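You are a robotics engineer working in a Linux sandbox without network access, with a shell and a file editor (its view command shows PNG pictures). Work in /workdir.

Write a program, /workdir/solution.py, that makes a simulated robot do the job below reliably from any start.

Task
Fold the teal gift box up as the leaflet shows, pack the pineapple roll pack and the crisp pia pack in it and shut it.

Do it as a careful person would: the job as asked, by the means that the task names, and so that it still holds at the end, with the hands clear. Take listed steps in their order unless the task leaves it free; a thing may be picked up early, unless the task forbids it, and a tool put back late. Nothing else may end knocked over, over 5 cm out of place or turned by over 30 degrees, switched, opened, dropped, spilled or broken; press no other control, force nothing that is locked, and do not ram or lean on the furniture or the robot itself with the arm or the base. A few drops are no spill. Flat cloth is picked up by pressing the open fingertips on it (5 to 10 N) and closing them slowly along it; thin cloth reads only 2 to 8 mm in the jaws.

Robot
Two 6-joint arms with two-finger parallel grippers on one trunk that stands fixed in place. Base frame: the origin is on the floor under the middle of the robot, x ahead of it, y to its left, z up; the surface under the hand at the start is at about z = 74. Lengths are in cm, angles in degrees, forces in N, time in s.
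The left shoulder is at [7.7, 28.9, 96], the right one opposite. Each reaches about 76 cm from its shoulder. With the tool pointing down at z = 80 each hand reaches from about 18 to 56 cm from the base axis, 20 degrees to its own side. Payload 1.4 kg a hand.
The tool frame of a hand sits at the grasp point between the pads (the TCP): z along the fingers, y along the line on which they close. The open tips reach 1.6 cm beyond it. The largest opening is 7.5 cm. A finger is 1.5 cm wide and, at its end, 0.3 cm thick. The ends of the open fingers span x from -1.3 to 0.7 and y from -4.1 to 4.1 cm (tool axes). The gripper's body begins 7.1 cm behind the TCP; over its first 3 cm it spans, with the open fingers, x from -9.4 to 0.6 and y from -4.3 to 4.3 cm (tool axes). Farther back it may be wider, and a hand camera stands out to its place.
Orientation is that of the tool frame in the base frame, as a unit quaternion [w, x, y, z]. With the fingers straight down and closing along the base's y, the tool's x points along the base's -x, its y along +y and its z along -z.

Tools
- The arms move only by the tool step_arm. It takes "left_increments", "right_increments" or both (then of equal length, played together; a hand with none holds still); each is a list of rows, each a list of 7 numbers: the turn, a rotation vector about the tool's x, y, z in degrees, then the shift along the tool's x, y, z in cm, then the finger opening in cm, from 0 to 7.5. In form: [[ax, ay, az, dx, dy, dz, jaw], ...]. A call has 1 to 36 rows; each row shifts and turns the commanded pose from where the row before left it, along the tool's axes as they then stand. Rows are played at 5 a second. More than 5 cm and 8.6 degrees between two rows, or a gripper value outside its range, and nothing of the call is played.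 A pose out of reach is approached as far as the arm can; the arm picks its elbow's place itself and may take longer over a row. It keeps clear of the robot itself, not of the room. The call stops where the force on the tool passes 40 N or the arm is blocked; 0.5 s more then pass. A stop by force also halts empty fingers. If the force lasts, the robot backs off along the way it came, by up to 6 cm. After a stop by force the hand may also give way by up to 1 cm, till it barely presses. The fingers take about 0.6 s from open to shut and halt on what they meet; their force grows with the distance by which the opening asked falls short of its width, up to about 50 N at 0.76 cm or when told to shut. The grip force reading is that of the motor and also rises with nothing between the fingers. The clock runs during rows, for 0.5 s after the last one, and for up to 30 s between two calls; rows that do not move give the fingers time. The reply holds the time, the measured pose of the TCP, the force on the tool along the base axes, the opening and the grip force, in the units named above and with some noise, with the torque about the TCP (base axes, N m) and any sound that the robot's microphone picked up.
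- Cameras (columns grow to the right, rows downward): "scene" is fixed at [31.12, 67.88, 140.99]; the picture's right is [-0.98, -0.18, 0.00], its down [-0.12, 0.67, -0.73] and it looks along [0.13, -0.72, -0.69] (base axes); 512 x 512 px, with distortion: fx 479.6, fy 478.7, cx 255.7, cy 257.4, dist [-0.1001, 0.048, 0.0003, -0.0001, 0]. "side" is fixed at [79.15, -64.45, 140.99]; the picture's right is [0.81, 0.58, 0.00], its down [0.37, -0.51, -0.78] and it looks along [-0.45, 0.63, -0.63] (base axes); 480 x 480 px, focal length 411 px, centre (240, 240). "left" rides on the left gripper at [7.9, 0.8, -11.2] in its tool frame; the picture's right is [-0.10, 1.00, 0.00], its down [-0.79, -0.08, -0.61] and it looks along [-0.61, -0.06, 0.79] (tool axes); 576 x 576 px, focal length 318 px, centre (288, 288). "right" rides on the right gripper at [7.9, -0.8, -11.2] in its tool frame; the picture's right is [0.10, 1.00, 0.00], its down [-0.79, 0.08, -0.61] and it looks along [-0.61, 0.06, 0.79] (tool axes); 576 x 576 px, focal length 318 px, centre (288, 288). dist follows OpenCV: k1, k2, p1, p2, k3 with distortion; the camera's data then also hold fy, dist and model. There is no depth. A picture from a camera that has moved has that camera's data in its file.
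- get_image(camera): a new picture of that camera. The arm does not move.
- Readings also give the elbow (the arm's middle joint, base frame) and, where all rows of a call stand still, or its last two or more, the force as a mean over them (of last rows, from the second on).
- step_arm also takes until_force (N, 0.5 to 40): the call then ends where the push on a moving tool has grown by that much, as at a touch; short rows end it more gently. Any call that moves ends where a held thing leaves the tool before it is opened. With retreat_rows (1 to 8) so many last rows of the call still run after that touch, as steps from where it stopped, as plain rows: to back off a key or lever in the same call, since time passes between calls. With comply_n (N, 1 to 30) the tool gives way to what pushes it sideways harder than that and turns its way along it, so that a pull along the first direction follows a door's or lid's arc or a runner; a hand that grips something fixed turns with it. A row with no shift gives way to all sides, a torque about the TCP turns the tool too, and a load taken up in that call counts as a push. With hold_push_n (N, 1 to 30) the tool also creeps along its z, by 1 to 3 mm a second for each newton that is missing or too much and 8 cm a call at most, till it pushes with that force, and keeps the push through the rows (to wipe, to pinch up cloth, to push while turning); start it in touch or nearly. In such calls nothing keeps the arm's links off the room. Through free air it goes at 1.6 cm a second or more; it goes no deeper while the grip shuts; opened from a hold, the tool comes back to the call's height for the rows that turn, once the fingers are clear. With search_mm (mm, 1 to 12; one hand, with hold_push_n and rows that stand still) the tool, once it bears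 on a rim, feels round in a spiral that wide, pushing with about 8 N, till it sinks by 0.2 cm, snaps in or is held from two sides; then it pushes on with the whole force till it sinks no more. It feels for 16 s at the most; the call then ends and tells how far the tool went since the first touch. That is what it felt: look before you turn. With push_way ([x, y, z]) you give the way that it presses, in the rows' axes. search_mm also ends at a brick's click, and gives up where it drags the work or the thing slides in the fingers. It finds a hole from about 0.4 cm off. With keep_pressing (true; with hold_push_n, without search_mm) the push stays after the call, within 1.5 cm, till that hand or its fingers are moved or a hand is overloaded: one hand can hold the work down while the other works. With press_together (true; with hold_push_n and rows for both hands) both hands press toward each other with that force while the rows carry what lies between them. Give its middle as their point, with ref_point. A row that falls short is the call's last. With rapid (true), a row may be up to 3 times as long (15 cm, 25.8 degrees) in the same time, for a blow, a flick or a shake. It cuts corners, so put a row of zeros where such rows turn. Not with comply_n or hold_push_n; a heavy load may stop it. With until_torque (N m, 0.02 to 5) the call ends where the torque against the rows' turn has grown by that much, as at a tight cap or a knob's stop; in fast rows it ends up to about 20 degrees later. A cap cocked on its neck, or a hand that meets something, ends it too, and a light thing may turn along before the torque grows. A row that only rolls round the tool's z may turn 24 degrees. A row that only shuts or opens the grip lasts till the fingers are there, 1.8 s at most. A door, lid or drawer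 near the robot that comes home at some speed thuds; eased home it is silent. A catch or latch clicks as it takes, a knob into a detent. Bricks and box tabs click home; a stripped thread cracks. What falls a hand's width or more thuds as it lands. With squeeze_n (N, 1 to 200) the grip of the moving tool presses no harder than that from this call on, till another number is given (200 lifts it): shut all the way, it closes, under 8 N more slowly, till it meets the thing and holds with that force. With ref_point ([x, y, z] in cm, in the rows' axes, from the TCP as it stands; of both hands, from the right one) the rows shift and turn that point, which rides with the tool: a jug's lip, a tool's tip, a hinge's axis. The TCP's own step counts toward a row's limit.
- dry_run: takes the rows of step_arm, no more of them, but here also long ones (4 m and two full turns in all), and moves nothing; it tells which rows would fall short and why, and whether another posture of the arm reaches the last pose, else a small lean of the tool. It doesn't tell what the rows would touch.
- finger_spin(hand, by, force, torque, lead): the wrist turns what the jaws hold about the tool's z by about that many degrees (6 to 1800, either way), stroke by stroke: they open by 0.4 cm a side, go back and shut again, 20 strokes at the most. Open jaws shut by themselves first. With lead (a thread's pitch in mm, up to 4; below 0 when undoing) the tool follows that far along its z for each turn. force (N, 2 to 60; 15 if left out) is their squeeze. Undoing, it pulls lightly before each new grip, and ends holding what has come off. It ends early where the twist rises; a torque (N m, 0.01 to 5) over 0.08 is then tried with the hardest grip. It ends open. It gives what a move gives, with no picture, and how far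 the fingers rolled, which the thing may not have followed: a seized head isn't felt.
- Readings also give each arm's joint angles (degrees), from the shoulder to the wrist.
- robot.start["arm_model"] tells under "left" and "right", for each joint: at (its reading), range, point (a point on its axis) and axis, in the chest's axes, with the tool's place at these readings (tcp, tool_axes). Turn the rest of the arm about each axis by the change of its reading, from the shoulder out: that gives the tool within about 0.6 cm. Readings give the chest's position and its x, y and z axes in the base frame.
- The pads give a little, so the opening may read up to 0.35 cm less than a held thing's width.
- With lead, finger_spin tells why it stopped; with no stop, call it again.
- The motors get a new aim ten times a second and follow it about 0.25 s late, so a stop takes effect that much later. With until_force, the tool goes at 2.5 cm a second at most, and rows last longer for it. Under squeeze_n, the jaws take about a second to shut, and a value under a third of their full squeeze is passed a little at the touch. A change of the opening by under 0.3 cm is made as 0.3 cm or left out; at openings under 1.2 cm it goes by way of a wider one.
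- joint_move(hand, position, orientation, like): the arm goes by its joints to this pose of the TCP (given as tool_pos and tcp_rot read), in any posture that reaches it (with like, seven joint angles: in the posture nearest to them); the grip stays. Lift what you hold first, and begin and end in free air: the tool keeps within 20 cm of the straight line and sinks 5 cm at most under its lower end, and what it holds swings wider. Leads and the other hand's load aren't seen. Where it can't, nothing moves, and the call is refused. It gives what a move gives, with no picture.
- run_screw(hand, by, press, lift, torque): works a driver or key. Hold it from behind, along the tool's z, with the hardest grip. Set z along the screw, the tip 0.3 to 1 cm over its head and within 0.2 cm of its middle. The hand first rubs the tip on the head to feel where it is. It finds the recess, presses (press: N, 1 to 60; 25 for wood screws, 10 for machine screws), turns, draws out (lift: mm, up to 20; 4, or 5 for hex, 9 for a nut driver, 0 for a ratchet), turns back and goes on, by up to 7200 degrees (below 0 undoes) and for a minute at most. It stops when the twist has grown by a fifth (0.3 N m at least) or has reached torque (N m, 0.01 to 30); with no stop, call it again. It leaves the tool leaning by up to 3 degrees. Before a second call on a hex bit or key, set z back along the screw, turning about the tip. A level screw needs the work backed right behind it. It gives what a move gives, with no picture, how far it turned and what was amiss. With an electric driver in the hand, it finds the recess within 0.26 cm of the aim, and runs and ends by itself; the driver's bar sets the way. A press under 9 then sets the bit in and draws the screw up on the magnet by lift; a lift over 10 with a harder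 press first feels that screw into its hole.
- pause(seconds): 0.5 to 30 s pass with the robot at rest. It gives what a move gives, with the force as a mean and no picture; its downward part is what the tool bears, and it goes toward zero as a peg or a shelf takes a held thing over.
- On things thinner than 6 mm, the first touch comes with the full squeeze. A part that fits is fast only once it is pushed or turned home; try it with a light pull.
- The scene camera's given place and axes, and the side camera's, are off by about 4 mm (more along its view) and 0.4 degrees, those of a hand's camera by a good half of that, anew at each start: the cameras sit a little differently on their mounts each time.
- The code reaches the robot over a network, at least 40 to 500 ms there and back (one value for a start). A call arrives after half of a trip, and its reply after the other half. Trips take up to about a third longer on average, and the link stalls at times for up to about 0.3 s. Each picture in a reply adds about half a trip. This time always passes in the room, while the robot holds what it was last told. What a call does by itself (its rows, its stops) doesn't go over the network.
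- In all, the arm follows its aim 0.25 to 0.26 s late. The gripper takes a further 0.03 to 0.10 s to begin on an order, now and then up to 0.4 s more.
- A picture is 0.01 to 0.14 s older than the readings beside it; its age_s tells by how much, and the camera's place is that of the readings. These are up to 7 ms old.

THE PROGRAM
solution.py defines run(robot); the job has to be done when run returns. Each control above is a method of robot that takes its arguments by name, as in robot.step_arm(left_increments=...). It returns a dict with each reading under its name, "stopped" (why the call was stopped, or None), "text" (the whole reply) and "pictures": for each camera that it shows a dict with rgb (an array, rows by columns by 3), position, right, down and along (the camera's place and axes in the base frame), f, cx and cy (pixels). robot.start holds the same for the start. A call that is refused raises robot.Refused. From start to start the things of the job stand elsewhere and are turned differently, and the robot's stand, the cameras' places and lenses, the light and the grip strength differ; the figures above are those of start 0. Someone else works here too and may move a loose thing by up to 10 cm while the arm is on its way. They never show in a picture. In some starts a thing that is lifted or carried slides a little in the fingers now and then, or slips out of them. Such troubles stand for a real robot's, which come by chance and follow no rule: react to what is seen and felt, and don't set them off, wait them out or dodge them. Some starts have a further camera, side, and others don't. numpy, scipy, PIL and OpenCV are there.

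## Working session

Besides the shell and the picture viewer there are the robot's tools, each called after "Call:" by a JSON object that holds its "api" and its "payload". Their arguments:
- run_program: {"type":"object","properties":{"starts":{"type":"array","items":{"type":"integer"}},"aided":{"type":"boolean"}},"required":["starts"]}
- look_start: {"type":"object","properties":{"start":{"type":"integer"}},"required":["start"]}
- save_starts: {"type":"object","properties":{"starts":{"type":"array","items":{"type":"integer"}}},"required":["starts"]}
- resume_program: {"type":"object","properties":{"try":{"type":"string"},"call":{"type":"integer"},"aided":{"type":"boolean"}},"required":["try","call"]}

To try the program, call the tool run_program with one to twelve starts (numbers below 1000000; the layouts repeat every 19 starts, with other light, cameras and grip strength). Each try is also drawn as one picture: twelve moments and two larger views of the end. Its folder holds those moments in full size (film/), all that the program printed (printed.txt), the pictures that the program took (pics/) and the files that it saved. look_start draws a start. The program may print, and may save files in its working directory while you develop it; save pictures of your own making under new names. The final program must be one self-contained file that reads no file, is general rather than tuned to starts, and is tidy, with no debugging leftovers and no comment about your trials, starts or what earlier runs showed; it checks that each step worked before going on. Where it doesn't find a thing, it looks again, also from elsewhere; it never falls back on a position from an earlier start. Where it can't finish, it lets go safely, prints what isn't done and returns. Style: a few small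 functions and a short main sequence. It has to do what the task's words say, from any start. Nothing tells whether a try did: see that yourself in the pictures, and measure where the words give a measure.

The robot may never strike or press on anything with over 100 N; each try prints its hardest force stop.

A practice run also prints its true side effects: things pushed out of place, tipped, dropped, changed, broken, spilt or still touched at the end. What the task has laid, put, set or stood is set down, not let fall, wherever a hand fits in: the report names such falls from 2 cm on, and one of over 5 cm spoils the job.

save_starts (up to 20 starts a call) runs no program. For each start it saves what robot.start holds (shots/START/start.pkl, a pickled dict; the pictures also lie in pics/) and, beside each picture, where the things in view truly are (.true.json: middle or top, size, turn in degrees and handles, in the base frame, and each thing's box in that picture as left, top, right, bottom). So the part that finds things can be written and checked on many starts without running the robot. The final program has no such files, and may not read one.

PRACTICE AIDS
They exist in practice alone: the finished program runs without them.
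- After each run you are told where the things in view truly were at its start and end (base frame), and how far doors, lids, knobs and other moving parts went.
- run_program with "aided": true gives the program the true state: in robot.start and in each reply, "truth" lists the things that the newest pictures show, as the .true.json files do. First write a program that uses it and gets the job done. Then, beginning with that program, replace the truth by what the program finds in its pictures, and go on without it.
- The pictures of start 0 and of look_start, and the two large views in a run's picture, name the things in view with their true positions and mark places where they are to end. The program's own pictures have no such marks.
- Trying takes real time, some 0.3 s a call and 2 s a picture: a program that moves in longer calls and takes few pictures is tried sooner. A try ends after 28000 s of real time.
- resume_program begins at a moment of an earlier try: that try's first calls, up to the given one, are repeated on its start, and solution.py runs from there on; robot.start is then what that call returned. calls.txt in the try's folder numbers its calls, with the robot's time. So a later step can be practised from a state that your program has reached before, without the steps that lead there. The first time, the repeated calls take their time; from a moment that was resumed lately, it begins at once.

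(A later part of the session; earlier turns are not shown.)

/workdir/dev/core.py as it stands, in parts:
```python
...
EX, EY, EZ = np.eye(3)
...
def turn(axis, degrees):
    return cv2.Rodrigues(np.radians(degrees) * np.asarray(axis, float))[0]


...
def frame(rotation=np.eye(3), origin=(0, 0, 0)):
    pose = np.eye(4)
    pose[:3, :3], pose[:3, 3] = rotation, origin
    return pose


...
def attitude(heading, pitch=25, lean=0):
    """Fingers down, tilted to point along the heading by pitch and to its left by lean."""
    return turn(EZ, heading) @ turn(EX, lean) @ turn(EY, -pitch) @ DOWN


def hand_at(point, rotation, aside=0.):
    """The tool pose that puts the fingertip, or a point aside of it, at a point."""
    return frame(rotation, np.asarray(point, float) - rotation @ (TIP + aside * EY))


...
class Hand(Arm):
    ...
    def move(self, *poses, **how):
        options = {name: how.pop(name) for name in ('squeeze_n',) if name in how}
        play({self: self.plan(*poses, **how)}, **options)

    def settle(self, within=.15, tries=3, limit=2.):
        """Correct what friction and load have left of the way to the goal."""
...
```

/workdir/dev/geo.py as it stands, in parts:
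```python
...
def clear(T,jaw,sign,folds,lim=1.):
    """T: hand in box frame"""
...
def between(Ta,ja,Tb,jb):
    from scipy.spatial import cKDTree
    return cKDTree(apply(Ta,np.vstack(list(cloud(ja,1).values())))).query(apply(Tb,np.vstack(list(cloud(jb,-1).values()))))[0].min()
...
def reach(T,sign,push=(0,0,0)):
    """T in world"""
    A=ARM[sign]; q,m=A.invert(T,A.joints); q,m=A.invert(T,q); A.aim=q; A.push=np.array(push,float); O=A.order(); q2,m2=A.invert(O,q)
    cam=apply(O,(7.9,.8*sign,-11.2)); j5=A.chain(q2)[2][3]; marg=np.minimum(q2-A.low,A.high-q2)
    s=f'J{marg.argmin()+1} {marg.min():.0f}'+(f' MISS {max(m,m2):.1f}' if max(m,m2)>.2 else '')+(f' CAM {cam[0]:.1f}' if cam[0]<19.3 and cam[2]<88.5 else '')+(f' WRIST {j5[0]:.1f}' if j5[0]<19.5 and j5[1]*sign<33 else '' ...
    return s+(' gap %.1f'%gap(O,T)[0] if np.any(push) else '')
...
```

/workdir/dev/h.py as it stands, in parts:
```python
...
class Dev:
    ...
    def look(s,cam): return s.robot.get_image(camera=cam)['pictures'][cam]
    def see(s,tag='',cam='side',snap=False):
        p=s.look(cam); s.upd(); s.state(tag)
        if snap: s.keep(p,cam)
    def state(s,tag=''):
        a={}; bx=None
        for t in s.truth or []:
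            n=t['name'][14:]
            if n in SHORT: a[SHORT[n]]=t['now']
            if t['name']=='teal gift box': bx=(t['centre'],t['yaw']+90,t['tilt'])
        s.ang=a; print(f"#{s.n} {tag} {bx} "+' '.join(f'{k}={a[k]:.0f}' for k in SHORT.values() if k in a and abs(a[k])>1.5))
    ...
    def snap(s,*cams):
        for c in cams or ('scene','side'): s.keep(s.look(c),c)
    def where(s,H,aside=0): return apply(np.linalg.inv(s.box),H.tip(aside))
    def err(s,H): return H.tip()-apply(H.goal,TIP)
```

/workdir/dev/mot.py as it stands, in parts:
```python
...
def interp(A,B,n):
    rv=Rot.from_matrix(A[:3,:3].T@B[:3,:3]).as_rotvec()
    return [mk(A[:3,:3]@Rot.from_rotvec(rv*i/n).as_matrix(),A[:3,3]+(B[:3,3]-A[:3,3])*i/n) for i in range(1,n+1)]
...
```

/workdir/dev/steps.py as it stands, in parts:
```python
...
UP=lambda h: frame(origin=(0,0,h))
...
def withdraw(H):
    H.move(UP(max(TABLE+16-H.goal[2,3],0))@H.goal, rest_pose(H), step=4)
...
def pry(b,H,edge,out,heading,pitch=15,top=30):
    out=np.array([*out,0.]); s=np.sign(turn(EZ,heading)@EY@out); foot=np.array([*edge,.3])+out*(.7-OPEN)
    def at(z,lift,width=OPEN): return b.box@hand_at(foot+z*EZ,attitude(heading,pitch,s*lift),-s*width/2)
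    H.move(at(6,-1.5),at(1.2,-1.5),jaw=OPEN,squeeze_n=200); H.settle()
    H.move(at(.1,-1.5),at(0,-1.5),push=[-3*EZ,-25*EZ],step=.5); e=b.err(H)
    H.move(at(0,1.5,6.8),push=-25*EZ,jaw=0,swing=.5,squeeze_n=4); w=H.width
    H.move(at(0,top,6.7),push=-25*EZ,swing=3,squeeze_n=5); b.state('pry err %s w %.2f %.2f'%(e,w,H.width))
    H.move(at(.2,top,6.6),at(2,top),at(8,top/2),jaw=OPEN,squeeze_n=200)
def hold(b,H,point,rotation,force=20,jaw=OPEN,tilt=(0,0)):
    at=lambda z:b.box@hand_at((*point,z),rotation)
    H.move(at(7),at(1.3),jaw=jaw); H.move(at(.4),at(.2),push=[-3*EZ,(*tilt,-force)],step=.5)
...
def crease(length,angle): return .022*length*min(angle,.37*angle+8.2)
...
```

```bash
cd /workdir; cat dev/geo.py; cat dev/h.py; cat solution.py; cat dev/show.py
```

```text
"""offline checks: hand cloud, clearances, drawings, fake robot"""
import sys,pickle; sys.path.insert(0,'/workdir/dev')
from model import *
np.set_printoptions(precision=1,suppress=True,linewidth=200)
def boxpts(lo,hi,d=.6):
    g=np.stack(np.meshgrid(*[np.linspace(a,b,max(2,int((b-a)/d)+1)) for a,b in zip(lo,hi)]),-1).reshape(-1,3); return g[((g==lo)|(g==hi)).any(1)]
def cloud(jaw,sign=1):
    C={}; F=[]
    for z in np.arange(1.6,-7.2,-.3):
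        lo=np.interp(z,[-5.3,-3.3,-2,-.3,1.6],[-9.4,-6,-4,-2,-.3]); t=np.interp(z,[-7,1.6],[1.9,.3])
        for x in np.linspace(lo,.55,int((.55-lo)/.4)+2):
            for y in (0,t): F+=[(x,jaw/2+y,z),(x,-jaw/2-y,z)]
    F=np.array(F); C['tip']=F[F[:,2]>0]; C['finger']=F[F[:,2]<=0]
    C['body']=boxpts((-10,-4.3,-10.2),(.6,4.3,-7.1))
    C['motor']=np.array([(-4.7+3.3*np.cos(a),3.3*np.sin(a),z) for a in np.arange(0,6.28,.25) for z in np.arange(-24,-10,.7)])
    c=np.array([7.9,.8*sign,-11.2]); C['cam']=np.r_[c+np.array([.8,0,-1])+boxpts((-1.3,)*3,(1.3,)*3),np.linspace((-1.5,0,-15),c+(.8,0,-1),20)]
    return C
def dist_panel(name,folds,P):
    Q=apply(np.linalg.inv(panel_pose(name,folds)),P); poly=np.array(PANELS[name][3],np.float32)
    a=poly[None]; b=np.roll(poly,-1,0)[None]; q=Q[:,None,:2]; t=np.clip(((q-a)*(b-a)).sum(2)/((b-a)**2).sum(2),0,1); d=np.linalg.norm(a+t[...,None]*(b-a)-q,axis=2).min(1)
    cr=((a[...,1]>q[...,1])!=(b[...,1]>q[...,1]))&(q[...,0]<(b-a)[...,0]*(q-a)[...,1]/((b-a)[...,1]+1e-9)+a[...,0]); d[cr.sum(1)%2==1]=0
    return np.hypot(d,Q[:,2]-.15)-.15
def clear(T,jaw,sign,folds,lim=1.):
    """T: hand in box frame"""
    out=[]
    for part,P in cloud(jaw,sign).items():
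        P=apply(T,P)
        if P[:,2].min()<lim and part not in('tip','finger'): out.append(f'{part}/table {P[:,2].min():.1f}')
        for n in PANELS:
            if part in('tip','finger') and np.allclose(panel_pose(n,folds),np.eye(4)): continue
            d=dist_panel(n,folds,P).min()
            if d<lim: out.append(f'{part}/{n} {d:.1f}')
    return ', '.join(out)
def between(Ta,ja,Tb,jb):
    from scipy.spatial import cKDTree
    return cKDTree(apply(Ta,np.vstack(list(cloud(ja,1).values())))).query(apply(Tb,np.vstack(list(cloud(jb,-1).values()))))[0].min()
ST=pickle.load(open('/workdir/shots/0/start.pkl','rb'))
ARM={s:Arm(ST,k,ST['arm_model'][k]) for s,k in((1,'left'),(-1,'right'))}
def reach(T,sign,push=(0,0,0)):
    """T in world"""
    A=ARM[sign]; q,m=A.invert(T,A.joints); q,m=A.invert(T,q); A.aim=q; A.push=np.array(push,float); O=A.order(); q2,m2=A.invert(O,q)
    cam=apply(O,(7.9,.8*sign,-11.2)); j5=A.chain(q2)[2][3]; marg=np.minimum(q2-A.low,A.high-q2)
    s=f'J{marg.argmin()+1} {marg.min():.0f}'+(f' MISS {max(m,m2):.1f}' if max(m,m2)>.2 else '')+(f' CAM {cam[0]:.1f}' if cam[0]<19.3 and cam[2]<88.5 else '')+(f' WRIST {j5[0]:.1f}' if j5[0]<19.5 and j5[1]*sign<33 else '')
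    return s+(' gap %.1f'%gap(O,T)[0] if np.any(push) else '')
def draw(scenes,S=300,k=7.5):
    rows=[]
    for folds,hands in scenes:
        ims=[]
        for u,v,o in((EX,EZ,(0,10)),(-EY,EZ,(0,10)),(EX,EY,(0,0))):
            im=np.full((S,S,3),255,np.uint8); px=lambda P:np.c_[S/2+k*(P@u-o[0]),S/2-k*(P@v-o[1])].astype(np.int32)
            for T,jaw,sign in hands:
                for x,y in px(apply(T,np.vstack(list(cloud(jaw,sign).values())))): cv2.circle(im,(int(x),int(y)),1,(255,170,120) if sign>0 else (130,130,255),-1)
            for n,(_,_,_,poly) in PANELS.items(): cv2.polylines(im,[px(apply(panel_pose(n,folds),np.c_[poly,[.15]*len(poly)]))],True,(0,110,0),1,cv2.LINE_AA)
            ims.append(im)
        rows.append(np.vstack(ims))
    cv2.imwrite('/tmp/a.png',np.hstack(rows))
import sys,glob,copy,pickle,os; sys.path.insert(0,'/workdir/dev')
from core import *
np.set_printoptions(precision=2,suppress=True,linewidth=200)
CAL0={'left':[-0.95,-0.21,1.9,-7.2,-2.07,-0.49,-2.21,-0.16,0.4],'right':[-0.45,-0.13,0.87,1.48,-0.58,2.97,0.82,-0.31,-0.23]}
SHORT={'front wall':'F','back wall':'B','left front ear':'LFe','right front ear':'RFe','left back ear':'LBe','right back ear':'RBe','left outer wall':'LO','left wall top':'LT','left inner wall':'LI','right outer wall':'RO','right wall top':'RT','right inner wall':'RI','lid':'lid','left lid wing':'LW','right lid wing':'RW','tuck flap':'tk'}
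KEYS=('sent','aim','goal','drag','trim','push','jaw','error')
class Spy:
    def __init__(s,robot,dev): s._r=robot; s._d=dev; s.start=robot.start; s.Refused=robot.Refused
    def __getattr__(s,n):
        f=getattr(s._r,n)
        def g(**k):
            r=f(**k); s._d.after(n,k,r); return r
        return g
class Dev:
    def __init__(s,robot,start=0,parent=None):
        s.robot=Spy(robot,s); m=pickle.load(open(f'/workdir/shots/{start}/start.pkl','rb'))['arm_model']
        s.L,s.R=(Hand(s.robot,h,m[h]) for h in('left','right')); s.hands=[s.L,s.R]; s.states={}; s.n=0; s.npic=0; s.truth=robot.start.get('truth'); s.ang={}
        s.out=open('log.txt','a'); s.clock=robot.start['clock']; s.box=None
        for H in s.hands: H.error=np.array(CAL0[H.side]); H.rebase()
        if parent:
            st=pickle.load(open(glob.glob(f'/workdir/runs/{parent}*/state.pkl')[0],'rb')); k=min(st,key=lambda k:abs(k-s.clock)); print('resume',k,s.clock)
            for H in s.hands: H.__dict__.update(copy.deepcopy(st[k][H.side]))
            s.box=st[k]['box']; s.n=st[k]['n']; s.states={a:v for a,v in st.items() if a<=k}
        else: s.upd()
    def after(s,n,k,r):
        s.n+=1
        if r.get('truth') is not None: s.truth=r['truth']
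        if n=='step_arm':
            s.last=r
            for H in s.hands: H.read(r)
            s.clock=r['clock']; s.states[s.clock]={H.side:copy.deepcopy({k:getattr(H,k) for k in KEYS}) for H in s.hands}; s.states[s.clock].update(box=s.box,n=s.n)
            pickle.dump(s.states,open('state.pkl','wb'))
            snd=[l for l in r['text'].split('\n') if 'sound' in l or 'click' in l or 'heard' in l]
            if snd: print(s.n,snd)
            print(s.n,r['clock'],[(r[h+'_contact_force'],r[h+'_width'],s.where(H).round(1).tolist(),np.round(gap(H.sent,H.reading),1).tolist()) for h,H in zip(('left','right'),s.hands)],[h[0] for h in k if 'incr' in h],file=s.out,flush=True)
    def upd(s):
        for t in s.truth or []:
            if t['name']=='teal gift box': s.box=frame(turn(EZ,t['yaw']+90),[*t['centre'][:2],74])
    def look(s,cam): return s.robot.get_image(camera=cam)['pictures'][cam]
    def see(s,tag='',cam='side',snap=False):
        p=s.look(cam); s.upd(); s.state(tag)
        if snap: s.keep(p,cam)
    def state(s,tag=''):
        a={}; bx=None
        for t in s.truth or []:
            n=t['name'][14:]
            if n in SHORT: a[SHORT[n]]=t['now']
            if t['name']=='teal gift box': bx=(t['centre'],t['yaw']+90,t['tilt'])
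        s.ang=a; print(f"#{s.n} {tag} {bx} "+' '.join(f'{k}={a[k]:.0f}' for k in SHORT.values() if k in a and abs(a[k])>1.5))
    def keep(s,p,c):
        s.npic+=1; pickle.dump((p,s.box,{H.side:(H.true_pose(),H.reading,H.jaw) for H in s.hands},s.truth),open(f'snap{s.npic:02d}_{c}.pkl','wb'))
    def snap(s,*cams):
        for c in cams or ('scene','side'): s.keep(s.look(c),c)
    def where(s,H,aside=0): return apply(np.linalg.inv(s.box),H.tip(aside))
    def err(s,H): return H.tip()-apply(H.goal,TIP)
import sys; sys.path.insert(0,'/workdir/dev')
from h import *; from steps import *; import geo
def run(robot):
    b=Dev(robot); L,R=b.hands; rng=np.random.default_rng(0); out=[]
    R.move(frame(attitude(60,20),(36,-28,90)),step=4,jaw=0)
    for att,jaw in (((-90,35,0),7.5),((-20,20,-50),0),((-60,10,20),3)):
        L.move(hand_at((40,6,84),attitude(*att)),jaw=jaw); n=0
        while n<70:
            T=hand_at((rng.uniform(32,48),rng.uniform(-12,4),rng.uniform(80,90)),attitude(rng.uniform(-10,110),rng.uniform(0,50),rng.uniform(-40,50)))
            q,miss=R.invert(T,R.aim)
            if miss>.05 or R.chain(q)[2][3][0]<22 or apply(T,(7.9,-.8,-11.2))[0]<20: continue
            d=geo.between(L.reading,jaw,T,0)
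            if not .5<d<8: continue
            S=R.sent; row=[*turn_vector(S[:3,:3].T@T[:3,:3]),*((T[:3,3]-S[:3,3])@S[:3,:3]),0]
            t=robot.dry_run(right_increments=[[float(x) for x in row]])['text']; n+=1
            out.append((L.reading,jaw,T,d,t,L.chain(L.joints)[2],R.chain(q)[2]))
    pickle.dump(out,open('dry.pkl','wb'))
import sys,glob,cv2,pickle,numpy as np
sys.path.insert(0,'/workdir/dev')
from vis0 import *
# usage: show.py RUN [idx...]  -> /tmp/a.png
run=glob.glob(f'/workdir/runs/{int(sys.argv[1]):03d}_*')[0]; fs=sorted(glob.glob(run+'/snap*.pkl')); idx=[int(a) for a in sys.argv[2:]]
ims=[];S=460
for f in fs:
    n=int(f.split('snap')[1][:2])
    if idx and n not in idx: continue
    p,B,H=pickle.load(open(f,'rb'))[:3]; im=p['rgb'][...,::-1]
    if 'scene' in f or 'side' in f:
        Q=app(np.linalg.inv(campose(p))@B,np.array([2,0,7.])); c=pix(p,Q); r=21*p['f']/Q[2]; k=S/(2*r)
        im=cv2.warpAffine(im,np.array([[k,0,S/2-k*c[0]],[0,k,S/2-k*c[1]]]),(S,S),flags=cv2.INTER_CUBIC)
    else: im=cv2.resize(cv2.rotate(im[:460,58:518].copy(),cv2.ROTATE_180),(S,S))
    im=(255*(im/255)**.7).astype(np.uint8); cv2.putText(im,f.split('snap')[1][:-4],(5,18),0,.55,(0,255,255),2); ims.append(im)
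w=min(4,len(ims)); ims+=[0*ims[0]]*(-len(ims)%w)
cv2.imwrite('/tmp/a.png',np.vstack([np.hstack(ims[i:i+w]) for i in range(0,len(ims),w)]))
```

```bash
cd /workdir; ls runs/044*; python3 dev/show.py 44; cat dev/vis0.py
```

```text
calls.txt
film
film.png
log.txt
pics
printed.txt
snap01_side.pkl
snap02_side.pkl
solution.py
state.pkl
import numpy as np, cv2
from scipy.spatial.transform import Rotation as Rot
from scipy.ndimage import map_coordinates
HALF=[(-10.85,0),(-10.95,.5),(-11.3,.9),(-11.85,1.0),(-11.85,8.0),(-11.65,8.05),(-11.55,10.7),(-10.0,13.4),(-6.2,13.4),(-6.15,13.4),
 (-5.85,13.5),(-5.85,14.35),(-5.4,14.4),(-5.25,20.9),(5.25,20.9),(5.4,14.4),(5.85,14.35),(5.85,13.5),(6.15,13.4),(6.2,13.4),(10.0,13.4),(11.55,10.7),(11.65,8.05),(11.95,7.3),
 (12.6,8.8),(13.5,10.0),(15.0,11.3),(16.8,12.35),(20.6,12.35),(22.7,7.25),(23.4,7.2),(23.45,6.7),(26.8,6.7),(27.9,6.4),(28.55,5.6),(28.8,4.7),(28.8,0)]
def outline(half=HALF):
    return np.array(list(half)+[(x,-y) for x,y in half[-2:0:-1]],float)
def samples(poly,step=.5,minlen=.9):
    P=[];N=[];I=[]
    for i,(a,b) in enumerate(zip(poly,np.roll(poly,-1,0))):
        L=np.linalg.norm(b-a)
        if L<minlen: continue
        t=(b-a)/L
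        for s in np.linspace(.35,L-.35,max(1,int(L/step))) if L>1.2 else [L/2]:
            P.append(a+t*s);N.append([-t[1],t[0]]);I.append(i)
    return np.array(P),np.array(N),np.array(I)
def campose(c):
    T=np.eye(4); U,_,V=np.linalg.svd(np.array([c['right'],c['down'],c['along']]).T); T[:3,:3]=U@V; T[:3,3]=c['position']; return T
def pix(c,Q):
    z=np.maximum(Q[...,2],1e-3); x=Q[...,0]/z; y=Q[...,1]/z
    if 'dist' in c:
        k1,k2,p1,p2,k3=c['dist']; r2=np.minimum(x*x+y*y,1); k=1+k1*r2+k2*r2**2+k3*r2**3
        x,y=x*k+2*p1*x*y+p2*(r2+2*x*x), y*k+p1*(r2+2*y*y)+2*p2*x*y
    return np.stack([c['f']*x+c['cx']-.5,c.get('fy',c['f'])*y+c['cy']-.5],-1)
def app(T,P): return P@T[:3,:3].T+T[:3,3]
def expm(v):
    T=np.eye(4); T[:3,:3]=Rot.from_rotvec(v[:3]).as_matrix(); T[:3,3]=v[3:]; return T
def feats(c):
    im=cv2.GaussianBlur(c['rgb'].astype(np.float32),(0,0),.6)
    s=im.sum(2)+15
    return (im[...,1]+im[...,2]-2*im[...,0])/s, s/3
def edges(c,F,uv,n,reach):
    ts=np.arange(-reach-3,reach+3.01,.5)
    q=uv[:,None]+n[:,None]*ts[None,:,None]
    teal=map_coordinates(F[0],[q[...,1],q[...,0]],order=1,cval=np.nan)
    br=map_coordinates(F[1],[q[...,1],q[...,0]],order=1,cval=np.nan)
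    off=np.full(len(uv),np.nan)
    for i in range(len(uv)):
        t=teal[i]; ok=(t[:-12]>.2)&(t[12:]<-.04)&(br[i,12:]>br[i,:-12]*.9)
        if not ok.any(): continue
        g=np.where(ok,t[:-12]-t[12:]-0.002*np.abs(ts[6:-6]),-1); k=np.nanargmax(g)
        seg=t[k:k+13]; mid=seg[0]*.45+seg[-1]*.55; j=np.argmax(seg<mid)
        off[i]=ts[k+j-1]+.5*(seg[j-1]-mid)/(seg[j-1]-seg[j])
    return off
def fit(c,T,P3,N3,sched=(40,25,15,8,4,3,3),sig=(.05,1.5)):
    """T: box->camera"""
    F=feats(c); T0=T.copy(); x=np.zeros(6)
    for reach in sched:
        T=T0@expm(x); uv=pix(c,app(T,P3)); t=pix(c,app(T,P3+.01*np.cross([0,0,1],N3)))-uv; n=np.c_[t[:,1],-t[:,0]]; n/=np.linalg.norm(n,axis=1)[:,None]
        n*=np.sign((n*(pix(c,app(T,P3+.01*N3))-uv)).sum(1))[:,None]
        off=edges(c,F,uv,n,reach); ok=np.isfinite(off); tgt=uv+n*np.nan_to_num(off)[:,None]
        if ok.sum()<10: return None,0,None,None
        for it in range(4):
            res=lambda x:((pix(c,app(T0@expm(x),P3))-tgt)*n).sum(1)[ok]
            r=res(x); J=np.array([(res(x+1e-5*e)-r)/1e-5 for e in np.eye(6)]).T
            w=1/(1+(r/(reach/4))**2)/(reach/4)**2; Pr=np.diag([1/sig[0]**2]*3+[1/sig[1]**2]*3)
            x=x-np.linalg.solve(J.T@(w[:,None]*J)+Pr,J.T@(w*r)+Pr@x)
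    T=T0@expm(x); full=np.full(len(P3),np.nan); full[ok]=-res(x)
    sc=np.abs(((pix(c,app(T,P3+.01*N3))-pix(c,app(T,P3)))*n).sum(1))*100
    return T,ok.sum(),full,sc
```

View /workdir/start0/pics/000_side.png

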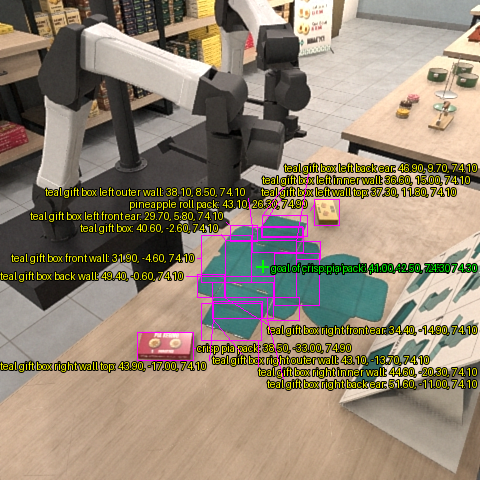

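View /tmp/a.png

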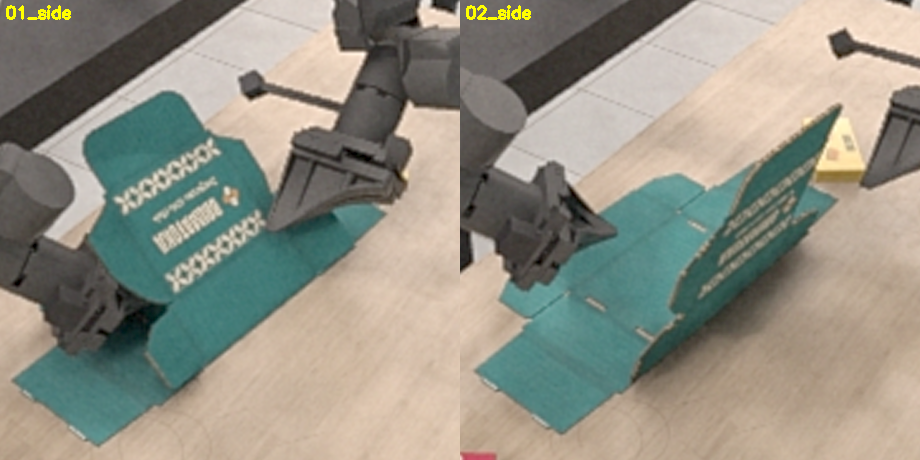

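```bash
cd /workdir; cat > /tmp/g1.py <<'E'
from geo import *
F={'back':76,'left wing':25,'right wing':-6}
for bx in (38,40,42):
  B=frame(origin=(bx,0,74))
  for hd,p,l in ((90,25,-30),(90,40,-30),(90,40,-40),(70,35,-30),(110,35,-35),(110,40,-45)):
    T=hand_at((-13,-2.5,.2),attitude(hd,p,l),-1.5); T2=hand_at((-13,-2.5,.2),attitude(hd,p,l),1.5)
    if T2[2,3]>T[2,3]: T=T2
    print(bx,hd,p,l,reach(B@T,-1),clear(T,3,-1,F))
B=frame(origin=(40,0,74))
for pt,att,jaw in (((2,4),(-90,35,0),0),((2,3),(-90,40,0),0),((1.5,3),(-90,40,0),5),((2.5,3),(-70,40,0),0),((2.5,3),(-90,40,8),0)):
  TL=hand_at((*pt,.3),attitude(*att)); print(pt,att,reach(B@TL,1,(0,0,-20)),clear(TL,jaw,1,F,1.5))
  for y in (-2,-3.5):
    print('   ',y,[round(between(TL,jaw,hand_at((x,y,z),attitude(90,40,-30),1.5),3),1) for x,z in((-6.4,4.9),(-1.5,3))],[round(between(TL,jaw,hand_at((x,y,z),attitude(90,40,-30),-1.5),3),1) for x,z in((-6.4,4.9),(-1.5,3))])
print(attitude(90,40,-30)@EY)
E
dev/py /tmp/g1.py
```

```text
38 90 25 -30 J3 25 WRIST 15.3 
38 90 40 -30 J3 14 WRIST 15.0 
38 90 40 -40 J3 11 WRIST 12.8 
38 70 35 -30 J3 23 WRIST 14.1 
38 110 35 -35 J3 13 WRIST 15.8 
38 110 40 -45 J4 3 WRIST 13.9 
40 90 25 -30 J3 27 WRIST 17.1 
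40 90 40 -30 J3 16 WRIST 16.7 
40 90 40 -40 J3 13 WRIST 14.3 
40 70 35 -30 J3 24 WRIST 15.8 
40 110 35 -35 J3 16 WRIST 17.5 
40 110 40 -45 J4 7 WRIST 15.6 
42 90 25 -30 J3 30 WRIST 18.8 
42 90 40 -30 J3 19 WRIST 18.4 
42 90 40 -40 J3 15 WRIST 16.0 
42 70 35 -30 J3 26 WRIST 17.4 
42 110 35 -35 J3 19 WRIST 19.3 
42 110 40 -45 J4 12 WRIST 17.3 
(2, 4) (-90, 35, 0) J6 59 gap 9.7 body/lid 1.4, body/left wing 0.1
    -2 [np.float64(3.8), np.float64(0.1)] [np.float64(6.7), np.float64(2.8)]
    -3.5 [np.float64(4.3), np.float64(1.0)] [np.float64(7.0), np.float64(3.2)]
(2, 3) (-90, 40, 0) J5 58 gap 10.4 body/back 1.1, body/lid 1.2, body/left back ear 1.2, body/left wing 0.1
    -2 [np.float64(3.9), np.float64(0.1)] [np.float64(6.8), np.float64(2.9)]
    -3.5 [np.float64(4.5), np.float64(1.0)] [np.float64(7.2), np.float64(3.3)]
(1.5, 3) (-90, 40, 0) J5 58 gap 10.3 tip/back 1.3, finger/back 1.4, finger/lid 1.5, finger/left back ear 1.4, finger/left wing 0.8, body/left wing 0.5
    -2 [np.float64(2.7), np.float64(0.1)] [np.float64(5.1), np.float64(1.6)]
    -3.5 [np.float64(3.5), np.float64(1.0)] [np.float64(5.9), np.float64(2.3)]
(2.5, 3) (-70, 40, 0) J3 54 gap 12.0 
    -2 [np.float64(4.4), np.float64(0.8)] [np.float64(6.9), np.float64(3.3)]
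    -3.5 [np.float64(5.2), np.float64(1.5)] [np.float64(7.7), np.float64(4.0)]
(2.5, 3) (-90, 40, 8) J3 56 gap 11.8 body/left wing 0.9
    -2 [np.float64(2.5), np.float64(0.1)] [np.float64(5.4), np.float64(1.6)]
    -3.5 [np.float64(3.3), np.float64(1.0)] [np.float64(5.8), np.float64(1.9)]
[-0.9  0.  -0.5]
```

```bash
cd /workdir; cat >> dev/steps.py <<'E'
def front_wall(b,end=143,y=-3.2):
    L,R=b.hands
    pry(b,R,(-11.85,-3.5),(-1,0),90,20); b.see('pried')
    along=lambda a:turn(EY,a)@-EX
    def pose(p,lean): return b.box@hand_at(p,attitude(90,30,-lean),1.5)
    def at(a,r,off=.2): return pose((-5.85,y,.15)+r*along(a)-off*along(a+90),np.interp(a,(30,90,140),(17,30,42)))
    R.move(pose((-13,y,7),17),pose((-13,y,1.2),17),jaw=3)
    hold(b,L,(2,3),attitude(-70,35),14,jaw=0)
    R.move(pose((-12.8,y,.25),17),step=.5); R.settle(); b.state('down %s'%b.err(R))
    R.move(pose((-11,y,.25),17),step=.5,push=b.box[:3,:3]@EX); b.state('under %s'%b.err(R))
    for A in (np.arange(10,51,10),np.arange(60,101,10),np.linspace(110,end,5)):
        R.move(*[at(a,4.8) for a in A],push=[b.box[:3,:3]@(along(a+90)*crease(16,a)/np.interp(a,(50,70),(6,4.8))-along(a)*np.interp(a,(40,70),(1,0))) for a in A]); b.see('%s %s'%(A[-1],b.err(R)))
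    R.settle(.2); b.see('settled %s'%b.err(R),snap=True)
    R.move(*[at(a,4.8) for a in (125,105,90,75)],at(68,5.5,.5),UP(6)@at(68,5.5,.5)); b.see('done',snap=True)
E
cat > solution.py <<'E'
import sys; sys.path.insert(0,'/workdir/dev')
from h import *; from steps import *
def run(robot):
    b=Dev(robot,parent='044'); L,R=b.hands
    withdraw(L); b.see(); front_wall(b)
E
```

```text
(no output)
```

Call:
{"api": "resume_program", "payload": {"try": "044_start0", "call": 57, "aided": true}}

```text
start 0: the program ran to its end; ended at 135 s after 28 calls; force stops 0; side effects: gift mailer is still touched; picture: runs/046_start0/film.png
truly, at the start (base frame, cm): teal gift box middle [40.6, -2.6, 74.1], turned -77.0 degrees; pineapple roll pack middle [43.1, 26.3, 74.9], turned -55.0 degrees; teal gift box inside top [41.0, -2.5, 74.3], turned -77.0 degrees; crisp pia pack middle [38.5, -33.0, 74.9], turned 35.0 degrees; teal gift box right front ear middle [34.4, -14.9, 74.1], turned to -0.0 degrees (shut 90.0, open 0.0); teal gift box left front ear middle [29.7, 5.8, 74.1], turned to -0.0 degrees (shut 90.0, open 0.0); teal gift box left wall top middle [37.3, 11.8, 74.1], turned to 0.0 degrees (shut 90.0, open 0.0); teal gift box right outer wall middle [43.1, -13.7, 74.1], turned to -0.0 degrees (shut 90.0, open 0.0); teal gift box left outer wall middle [38.1, 8.5, 74.1], turned to -0.0 degrees (shut 90.0, open 0.0); teal gift box left inner wall middle [36.6, 15.0, 74.1], turned to 0.0 degrees (shut 90.0, open 0.0); teal gift box right wall top middle [43.9, -17.0, 74.1], turned to 0.0 degrees (shut 90.0, open 0.0); teal gift box right inner wall middle [44.6, -20.3, 74.1], turned to 0.0 degrees (shut 90.0, open 0.0); teal gift box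 front wall middle [31.9, -4.6, 74.1], turned to 0.0 degrees (shut 90.0, open 0.0); teal gift box right back ear middle [51.6, -11.0, 74.1], turned to 0.0 degrees (shut 90.0, open 0.0); teal gift box left back ear middle [46.9, 9.7, 74.1], turned to 0.0 degrees (shut 90.0, open 0.0); teal gift box back wall middle [49.4, -0.6, 74.1], turned to -0.0 degrees (shut 90.0, open 0.0)
truly, at the end (base frame, cm): teal gift box middle [40.6, -1.5, 74.1], turned -93.0 degrees; pineapple roll pack middle [43.2, 26.3, 74.9], turned -53.0 degrees; teal gift box inside top [41.0, -1.5, 74.3], turned -93.0 degrees; crisp pia pack middle [38.5, -33.0, 74.9], turned 35.0 degrees; teal gift box back wall middle [47.4, -1.8, 77.1], turned to 72.9 degrees (shut 90.0, open 0.0); teal gift box left outer wall middle [41.2, 9.9, 74.2], turned to 0.1 degrees (shut 90.0, open 0.0); teal gift box left back ear middle [48.0, 8.8, 76.9], turned to -1.3 degrees (shut 90.0, open 0.0); teal gift box front wall middle [31.7, -1.0, 74.4], turned to 5.1 degrees (shut 90.0, open 0.0); teal gift box left wall top middle [41.4, 13.3, 74.2], turned to -0.0 degrees (shut 90.0, open 0.0); teal gift box left front ear middle [32.4, 9.6, 74.4], turned to 0.0 degrees (shut 90.0, open 0.0); teal gift box lid middle [50.0, -1.9, 85.5], turned to -0.0 degrees (shut 90.0, open 0.0); teal gift box left lid wing middle [49.6, 7.3, 85.8], turned to 25.3 degrees (shut 90.0, open 0.0); teal gift box left inner wall middle [41.5, 16.6, 74.2], turned to -0.0 degrees (shut 90.0, open 0.0); teal gift box right front ear middle [31.3, -11.6, 74.4], turned to 0.6 degrees (shut 90.0, open 0.0); teal gift box right outer wall middle [40.0, -12.8, 74.2], turned to 0.0 degrees (shut 90.0, open 0.0); teal gift box right back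 ear middle [46.9, -12.4, 76.9], turned to -1.3 degrees (shut 90.0, open 0.0)
truly, parts that move: teal gift box right front ear turns from 90 (shut) to 0 (open) degrees: -0 at the start, -0 to 0.6 on the way, 0.6 at the end; teal gift box left front ear turns from 90 (shut) to 0 (open) degrees: -0 at the start, -0 to -0 on the way, 0 at the end; teal gift box left wall top turns from 90 (shut) to 0 (open) degrees: 0 at the start, 0 to 0 on the way, -0 at the end; teal gift box right outer wall turns from 90 (shut) to 0 (open) degrees: -0 at the start, -0 to 0.6 on the way, 0 at the end; teal gift box left outer wall turns from 90 (shut) to 0 (open) degrees: -0 at the start, -0 to 0.2 on the way, 0.1 at the end; teal gift box left inner wall turns from 90 (shut) to 0 (open) degrees: 0 at the start, 0 to 0 on the way, -0 at the end; teal gift box right wall top turns from 90 (shut) to 0 (open) degrees: 0 at the start, 0 to 0 on the way, 0 at the end; teal gift box right inner wall turns from 90 (shut) to 0 (open) degrees: 0 at the start, 0 to 0 on the way, 0 at the end
resume 93.3 93.3
#59  ([40.2, -1.1, 74.1], -6.0, 0) B=76 LW=25 RW=-6
#63 pry err [-1.09 -0.98 -0.74] w 6.78 4.05 ([40.1, -1.1, 74.1], -6.0, 0) F=4 B=74 RW=-6
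#65 pried ([40.1, -1.1, 74.1], -6.0, 0) F=4 B=73 LW=25 RW=-6
#72 down [0.26 0.19 0.13] ([40.1, -1.1, 74.1], -6.0, 0) F=4 B=73 LW=25
#73 under [-0.93  0.21 -0.19] ([40.1, -1.1, 74.1], -6.0, 0) F=4 B=73 LW=25
#75 50 [0.53 0.07 0.4 ] ([40.6, -1.5, 74.1], -3.0, 0) F=5 B=73 LW=25
#77 100 [ 1.32 -0.14  0.93] ([40.6, -1.5, 74.1], -3.0, 0) F=5 B=73 LW=25
#79 143.0 [-0.41 -1.36 -1.11] ([40.6, -1.5, 74.1], -3.0, 0) F=5 B=73 LW=25
#83 settled [ 0.15 -0.02  0.08] ([40.6, -1.5, 74.1], -3.0, 0) F=5 B=73 LW=25
#85 done ([40.6, -1.5, 74.1], -3.0, 0) F=5 B=73 LW=25
```

```bash
cd /workdir; head -12 runs/046*/log.txt | cut -c1-220; cat runs/029*/log.txt | tail -8 | cut -c1-220; grep -n "def pry2" -A16 dev/exp.py
```

```text
58 96.3 [([1.9, 0.2, 1.3], 0.0, [-13.8, 29.8, 19.8], [0.2, 1.7]), ([1.1, 0.6, -3.6], 0.0, [-4.6, -4.6, 6.3], [0.3, 0.5])] ['l']
60 101.6 [([3.0, 0.3, 0.9], 0.0, [-13.7, 30.0, 19.8], [0.1, 1.2]), ([0.5, -1.1, 1.1], 7.48, [-8.9, -3.6, 1.4], [0.7, 1.0])] ['r']
61 103.5 [([3.1, -0.4, 1.2], 0.0, [-13.7, 30.0, 19.8], [0.1, 1.2]), ([-2.5, 0.2, 27.8], 7.45, [-9.8, -4.6, -0.5], [9.1, 15.0])] ['r']
62 106.0 [([2.3, 0.6, 1.3], 0.0, [-13.7, 30.0, 19.8], [0.1, 1.2]), ([-5.0, 0.3, 25.6], 6.78, [-9.2, -4.4, -0.1], [8.2, 13.8])] ['r']
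63 108.9 [([2.7, 1.7, 0.9], 0.0, [-13.7, 30.0, 19.8], [0.1, 1.2]), ([-1.9, 0.1, 21.8], 4.05, [-7.1, -4.3, 0.9], [6.1, 5.7])] ['r']
64 111.0 [([1.8, 0.7, 0.5], 0.0, [-13.7, 30.0, 19.8], [0.1, 1.2]), ([4.2, 1.6, 0.4], 7.45, [-8.7, -3.2, 9.3], [0.3, 1.5])] ['r']
66 113.3 [([1.9, 0.7, -0.1], 0.0, [-13.6, 30.0, 19.8], [0.1, 1.2]), ([0.3, -0.1, 1.3], 2.94, [-11.9, -3.5, 1.4], [0.4, 0.7])] ['r']
67 116.9 [([0.5, 0.2, 1.9], 0.0, [1.5, 3.1, 1.1], [0.8, 1.3]), ([1.0, -1.2, 1.1], 2.94, [-11.7, -3.3, 1.5], [0.6, 0.6])] ['l']
68 118.4 [([-1.4, 4.5, 21.4], 0.0, [1.2, 3.4, -0.0], [7.3, 10.4]), ([1.3, -0.4, 1.7], 2.94, [-11.7, -3.3, 1.5], [0.6, 0.6])] ['l']
69 119.6 [([-1.0, 3.3, 21.0], 0.0, [1.2, 3.4, -0.0], [7.3, 10.5]), ([-2.1, -0.1, 3.2], 2.97, [-11.6, -3.6, 0.6], [0.5, 0.5])] ['r']
70 120.5 [([-1.6, 4.5, 21.3], 0.0, [1.2, 3.4, -0.0], [7.3, 10.5]), ([-1.0, 0.2, 2.6], 2.94, [-11.2, -3.1, 0.8], [0.8, 0.9])] ['r']
71 121.5 [([-1.9, 4.4, 21.0], 0.0, [1.2, 3.4, -0.0], [7.3, 10.5]), ([-0.4, 0.0, 2.3], 2.94, [-11.2, -3.1, 0.8], [1.4, 2.3])] ['r']
35 58.9 [('right', [0.4, -1.1, -1.4], 7.51)]
36 61.1 [('right', [0.4, 1.3, 1.1], 7.51)]
37 62.9 [('right', [-3.5, 0.4, 28.6], 7.45)]
39 65.7 [('left', [1.4, -0.2, 2.4], 0.0)]
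40 66.7 [('left', [-0.4, -0.3, -1.9], 0.0)]
41 67.6 [('left', [-1.4, 0.0, -2.0], 0.0)]
42 68.6 [('left', [-0.5, -0.5, -1.7], 0.0)]
44 70.2 [('left', [-4.7, -0.9, 0.2], 0.0)]
80:def pry2(b,h,E,d,az,name,pitch=15,tops=(6,10,14,18,22,26,30,35),sq=4,sq2=5,turn=4,F=25,l0=1.5,gap=.7):
81-    H=b.H[h]; d=np.array([*d,0.]); s=np.sign((rz(az)@[0,1,0])@d); A=np.array([*E,0.])+d*(gap-7.5)
82-    def T(z,lift,w=7.5):
83-        R=ori(az,pitch,s*lift); return b.B@mk(R,A+[0,0,z]-R@[.6,-s*w/2,1.3])
84-    def push(path,jaw,step=.5,turn=2,**k): b.play({h:b.load(H,b.plan(H,path,jaw,step,turn),[0,0,-F])},**k)
85-    def tips():
86-        w=b.r[h+'_width']; P=app(np.linalg.inv(b.B)@H.true(),np.array([[.6,-s*w/2,1.3],[.6,s*w/2,1.3]]))-[*E,0]; return 'A %.2f/%.2f B %.2f/%.2f w %.2f'%(P[0]@d,P[0,2],P[1]@d,P[1,2],w)
87-    b.go(**{h:[T(6,-l0),T(1.5,-l0)]},jaw=7.5,squeeze_n=200); b.go(**{h:[T(.5,-l0)]},step=.5); push([T(.3,-l0)],7.5); print(h,name,tips(),b.r[h+'_contact_force'])
88-    push([T(.3,1.5,7.5-gap)],0,turn=.5,squeeze_n=sq); print('  ',tips())
89-    for top in tops:
90-        push([T(.3,top,7.4-gap)],0,turn=turn,squeeze_n=sq2); b.state(); print('  ',top,tips(),b.r[h+'_gripper_force'],[b.ang.get(n) for n in name.split()])
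91-        if b.r[h+'_width']<5: break
92-    b.go(**{h:[T(.5,top,7.3-gap)]},jaw=7.5,squeeze_n=200); b.go(**{h:[T(2,top),T(8,top/2)]}); b.state('  out',1)
```

View /workdir/runs/046_start0/film.png

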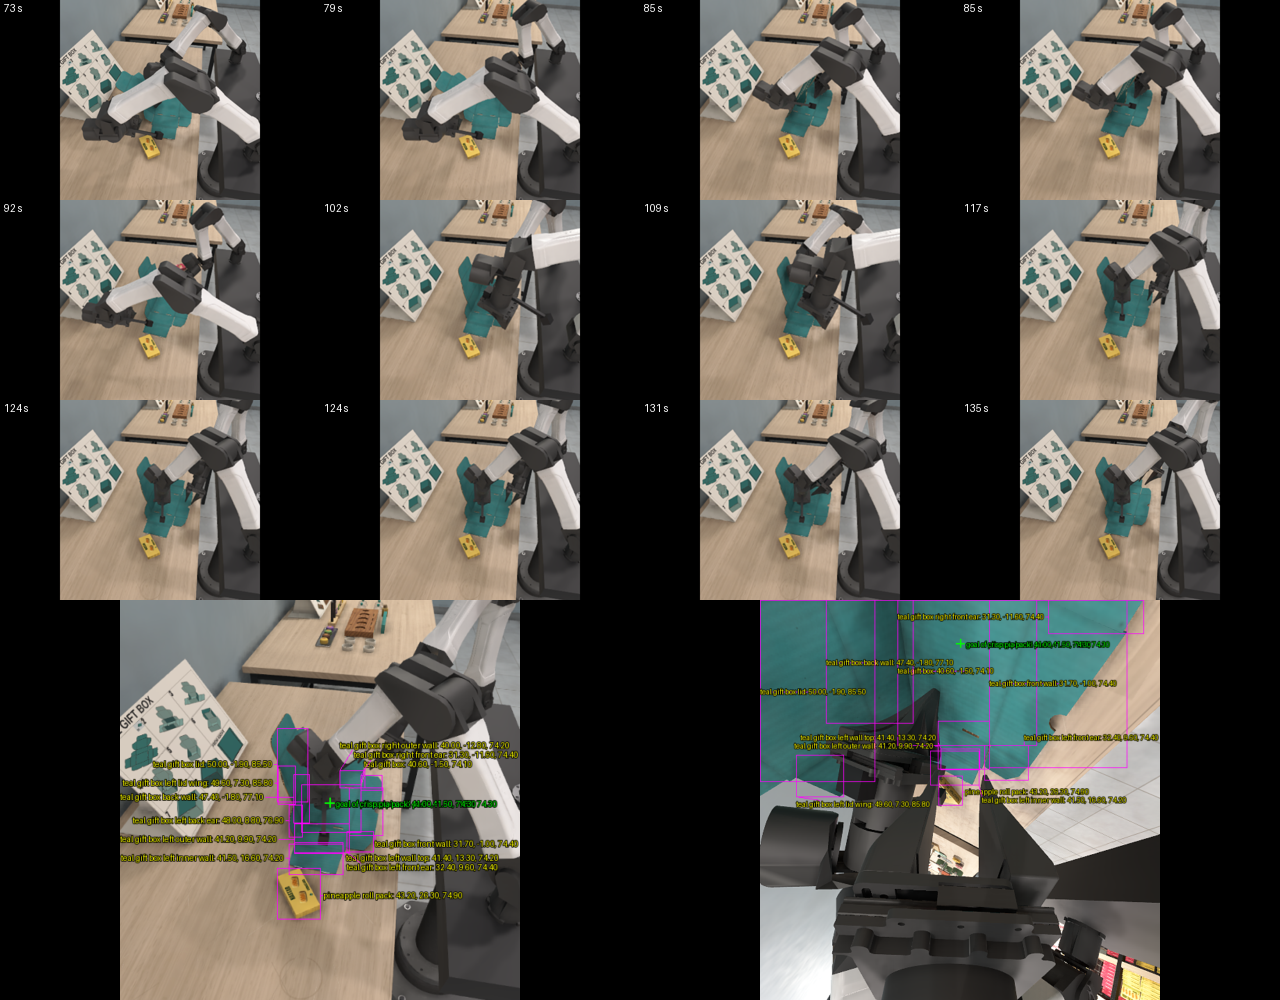

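```bash
cd /workdir; cat > solution.py <<'E'
import sys; sys.path.insert(0,'/workdir/dev')
from h import *; from steps import *
def run(robot):
    b=Dev(robot,parent='046'); L,R=b.hands; y=-3.2
    along=lambda a:turn(EY,a)@-EX
    def pose(p,lean): return b.box@hand_at(p,attitude(90,30,-lean),1.5)
    def at(a,r,off=.2): return pose((-5.85,y,.15)+r*along(a)-off*along(a+90),np.interp(a,(30,90,140),(17,30,42)))
    def rep(t): b.look('right'); b.state('%s %s %s'%(t,b.where(R,1.5),R.force))
    R.move(pose((-12.6,y,.1),17),step=.5,push=-2*EZ); rep('down'); b.snap('right')
    R.move(pose((-11.4,y,.1),17),step=.5,push=(1,0,-2)); rep('under'); b.snap('right')
    for a in (4,8,12,16,22,30,40,50,60,75):
        R.move(at(a,5.2),push=b.box[:3,:3]@(along(a+90)*crease(16,a)/6-along(a)*2)); rep(a)
        if a in(12,30): b.snap('right')
E
```

```text
(no output)
```

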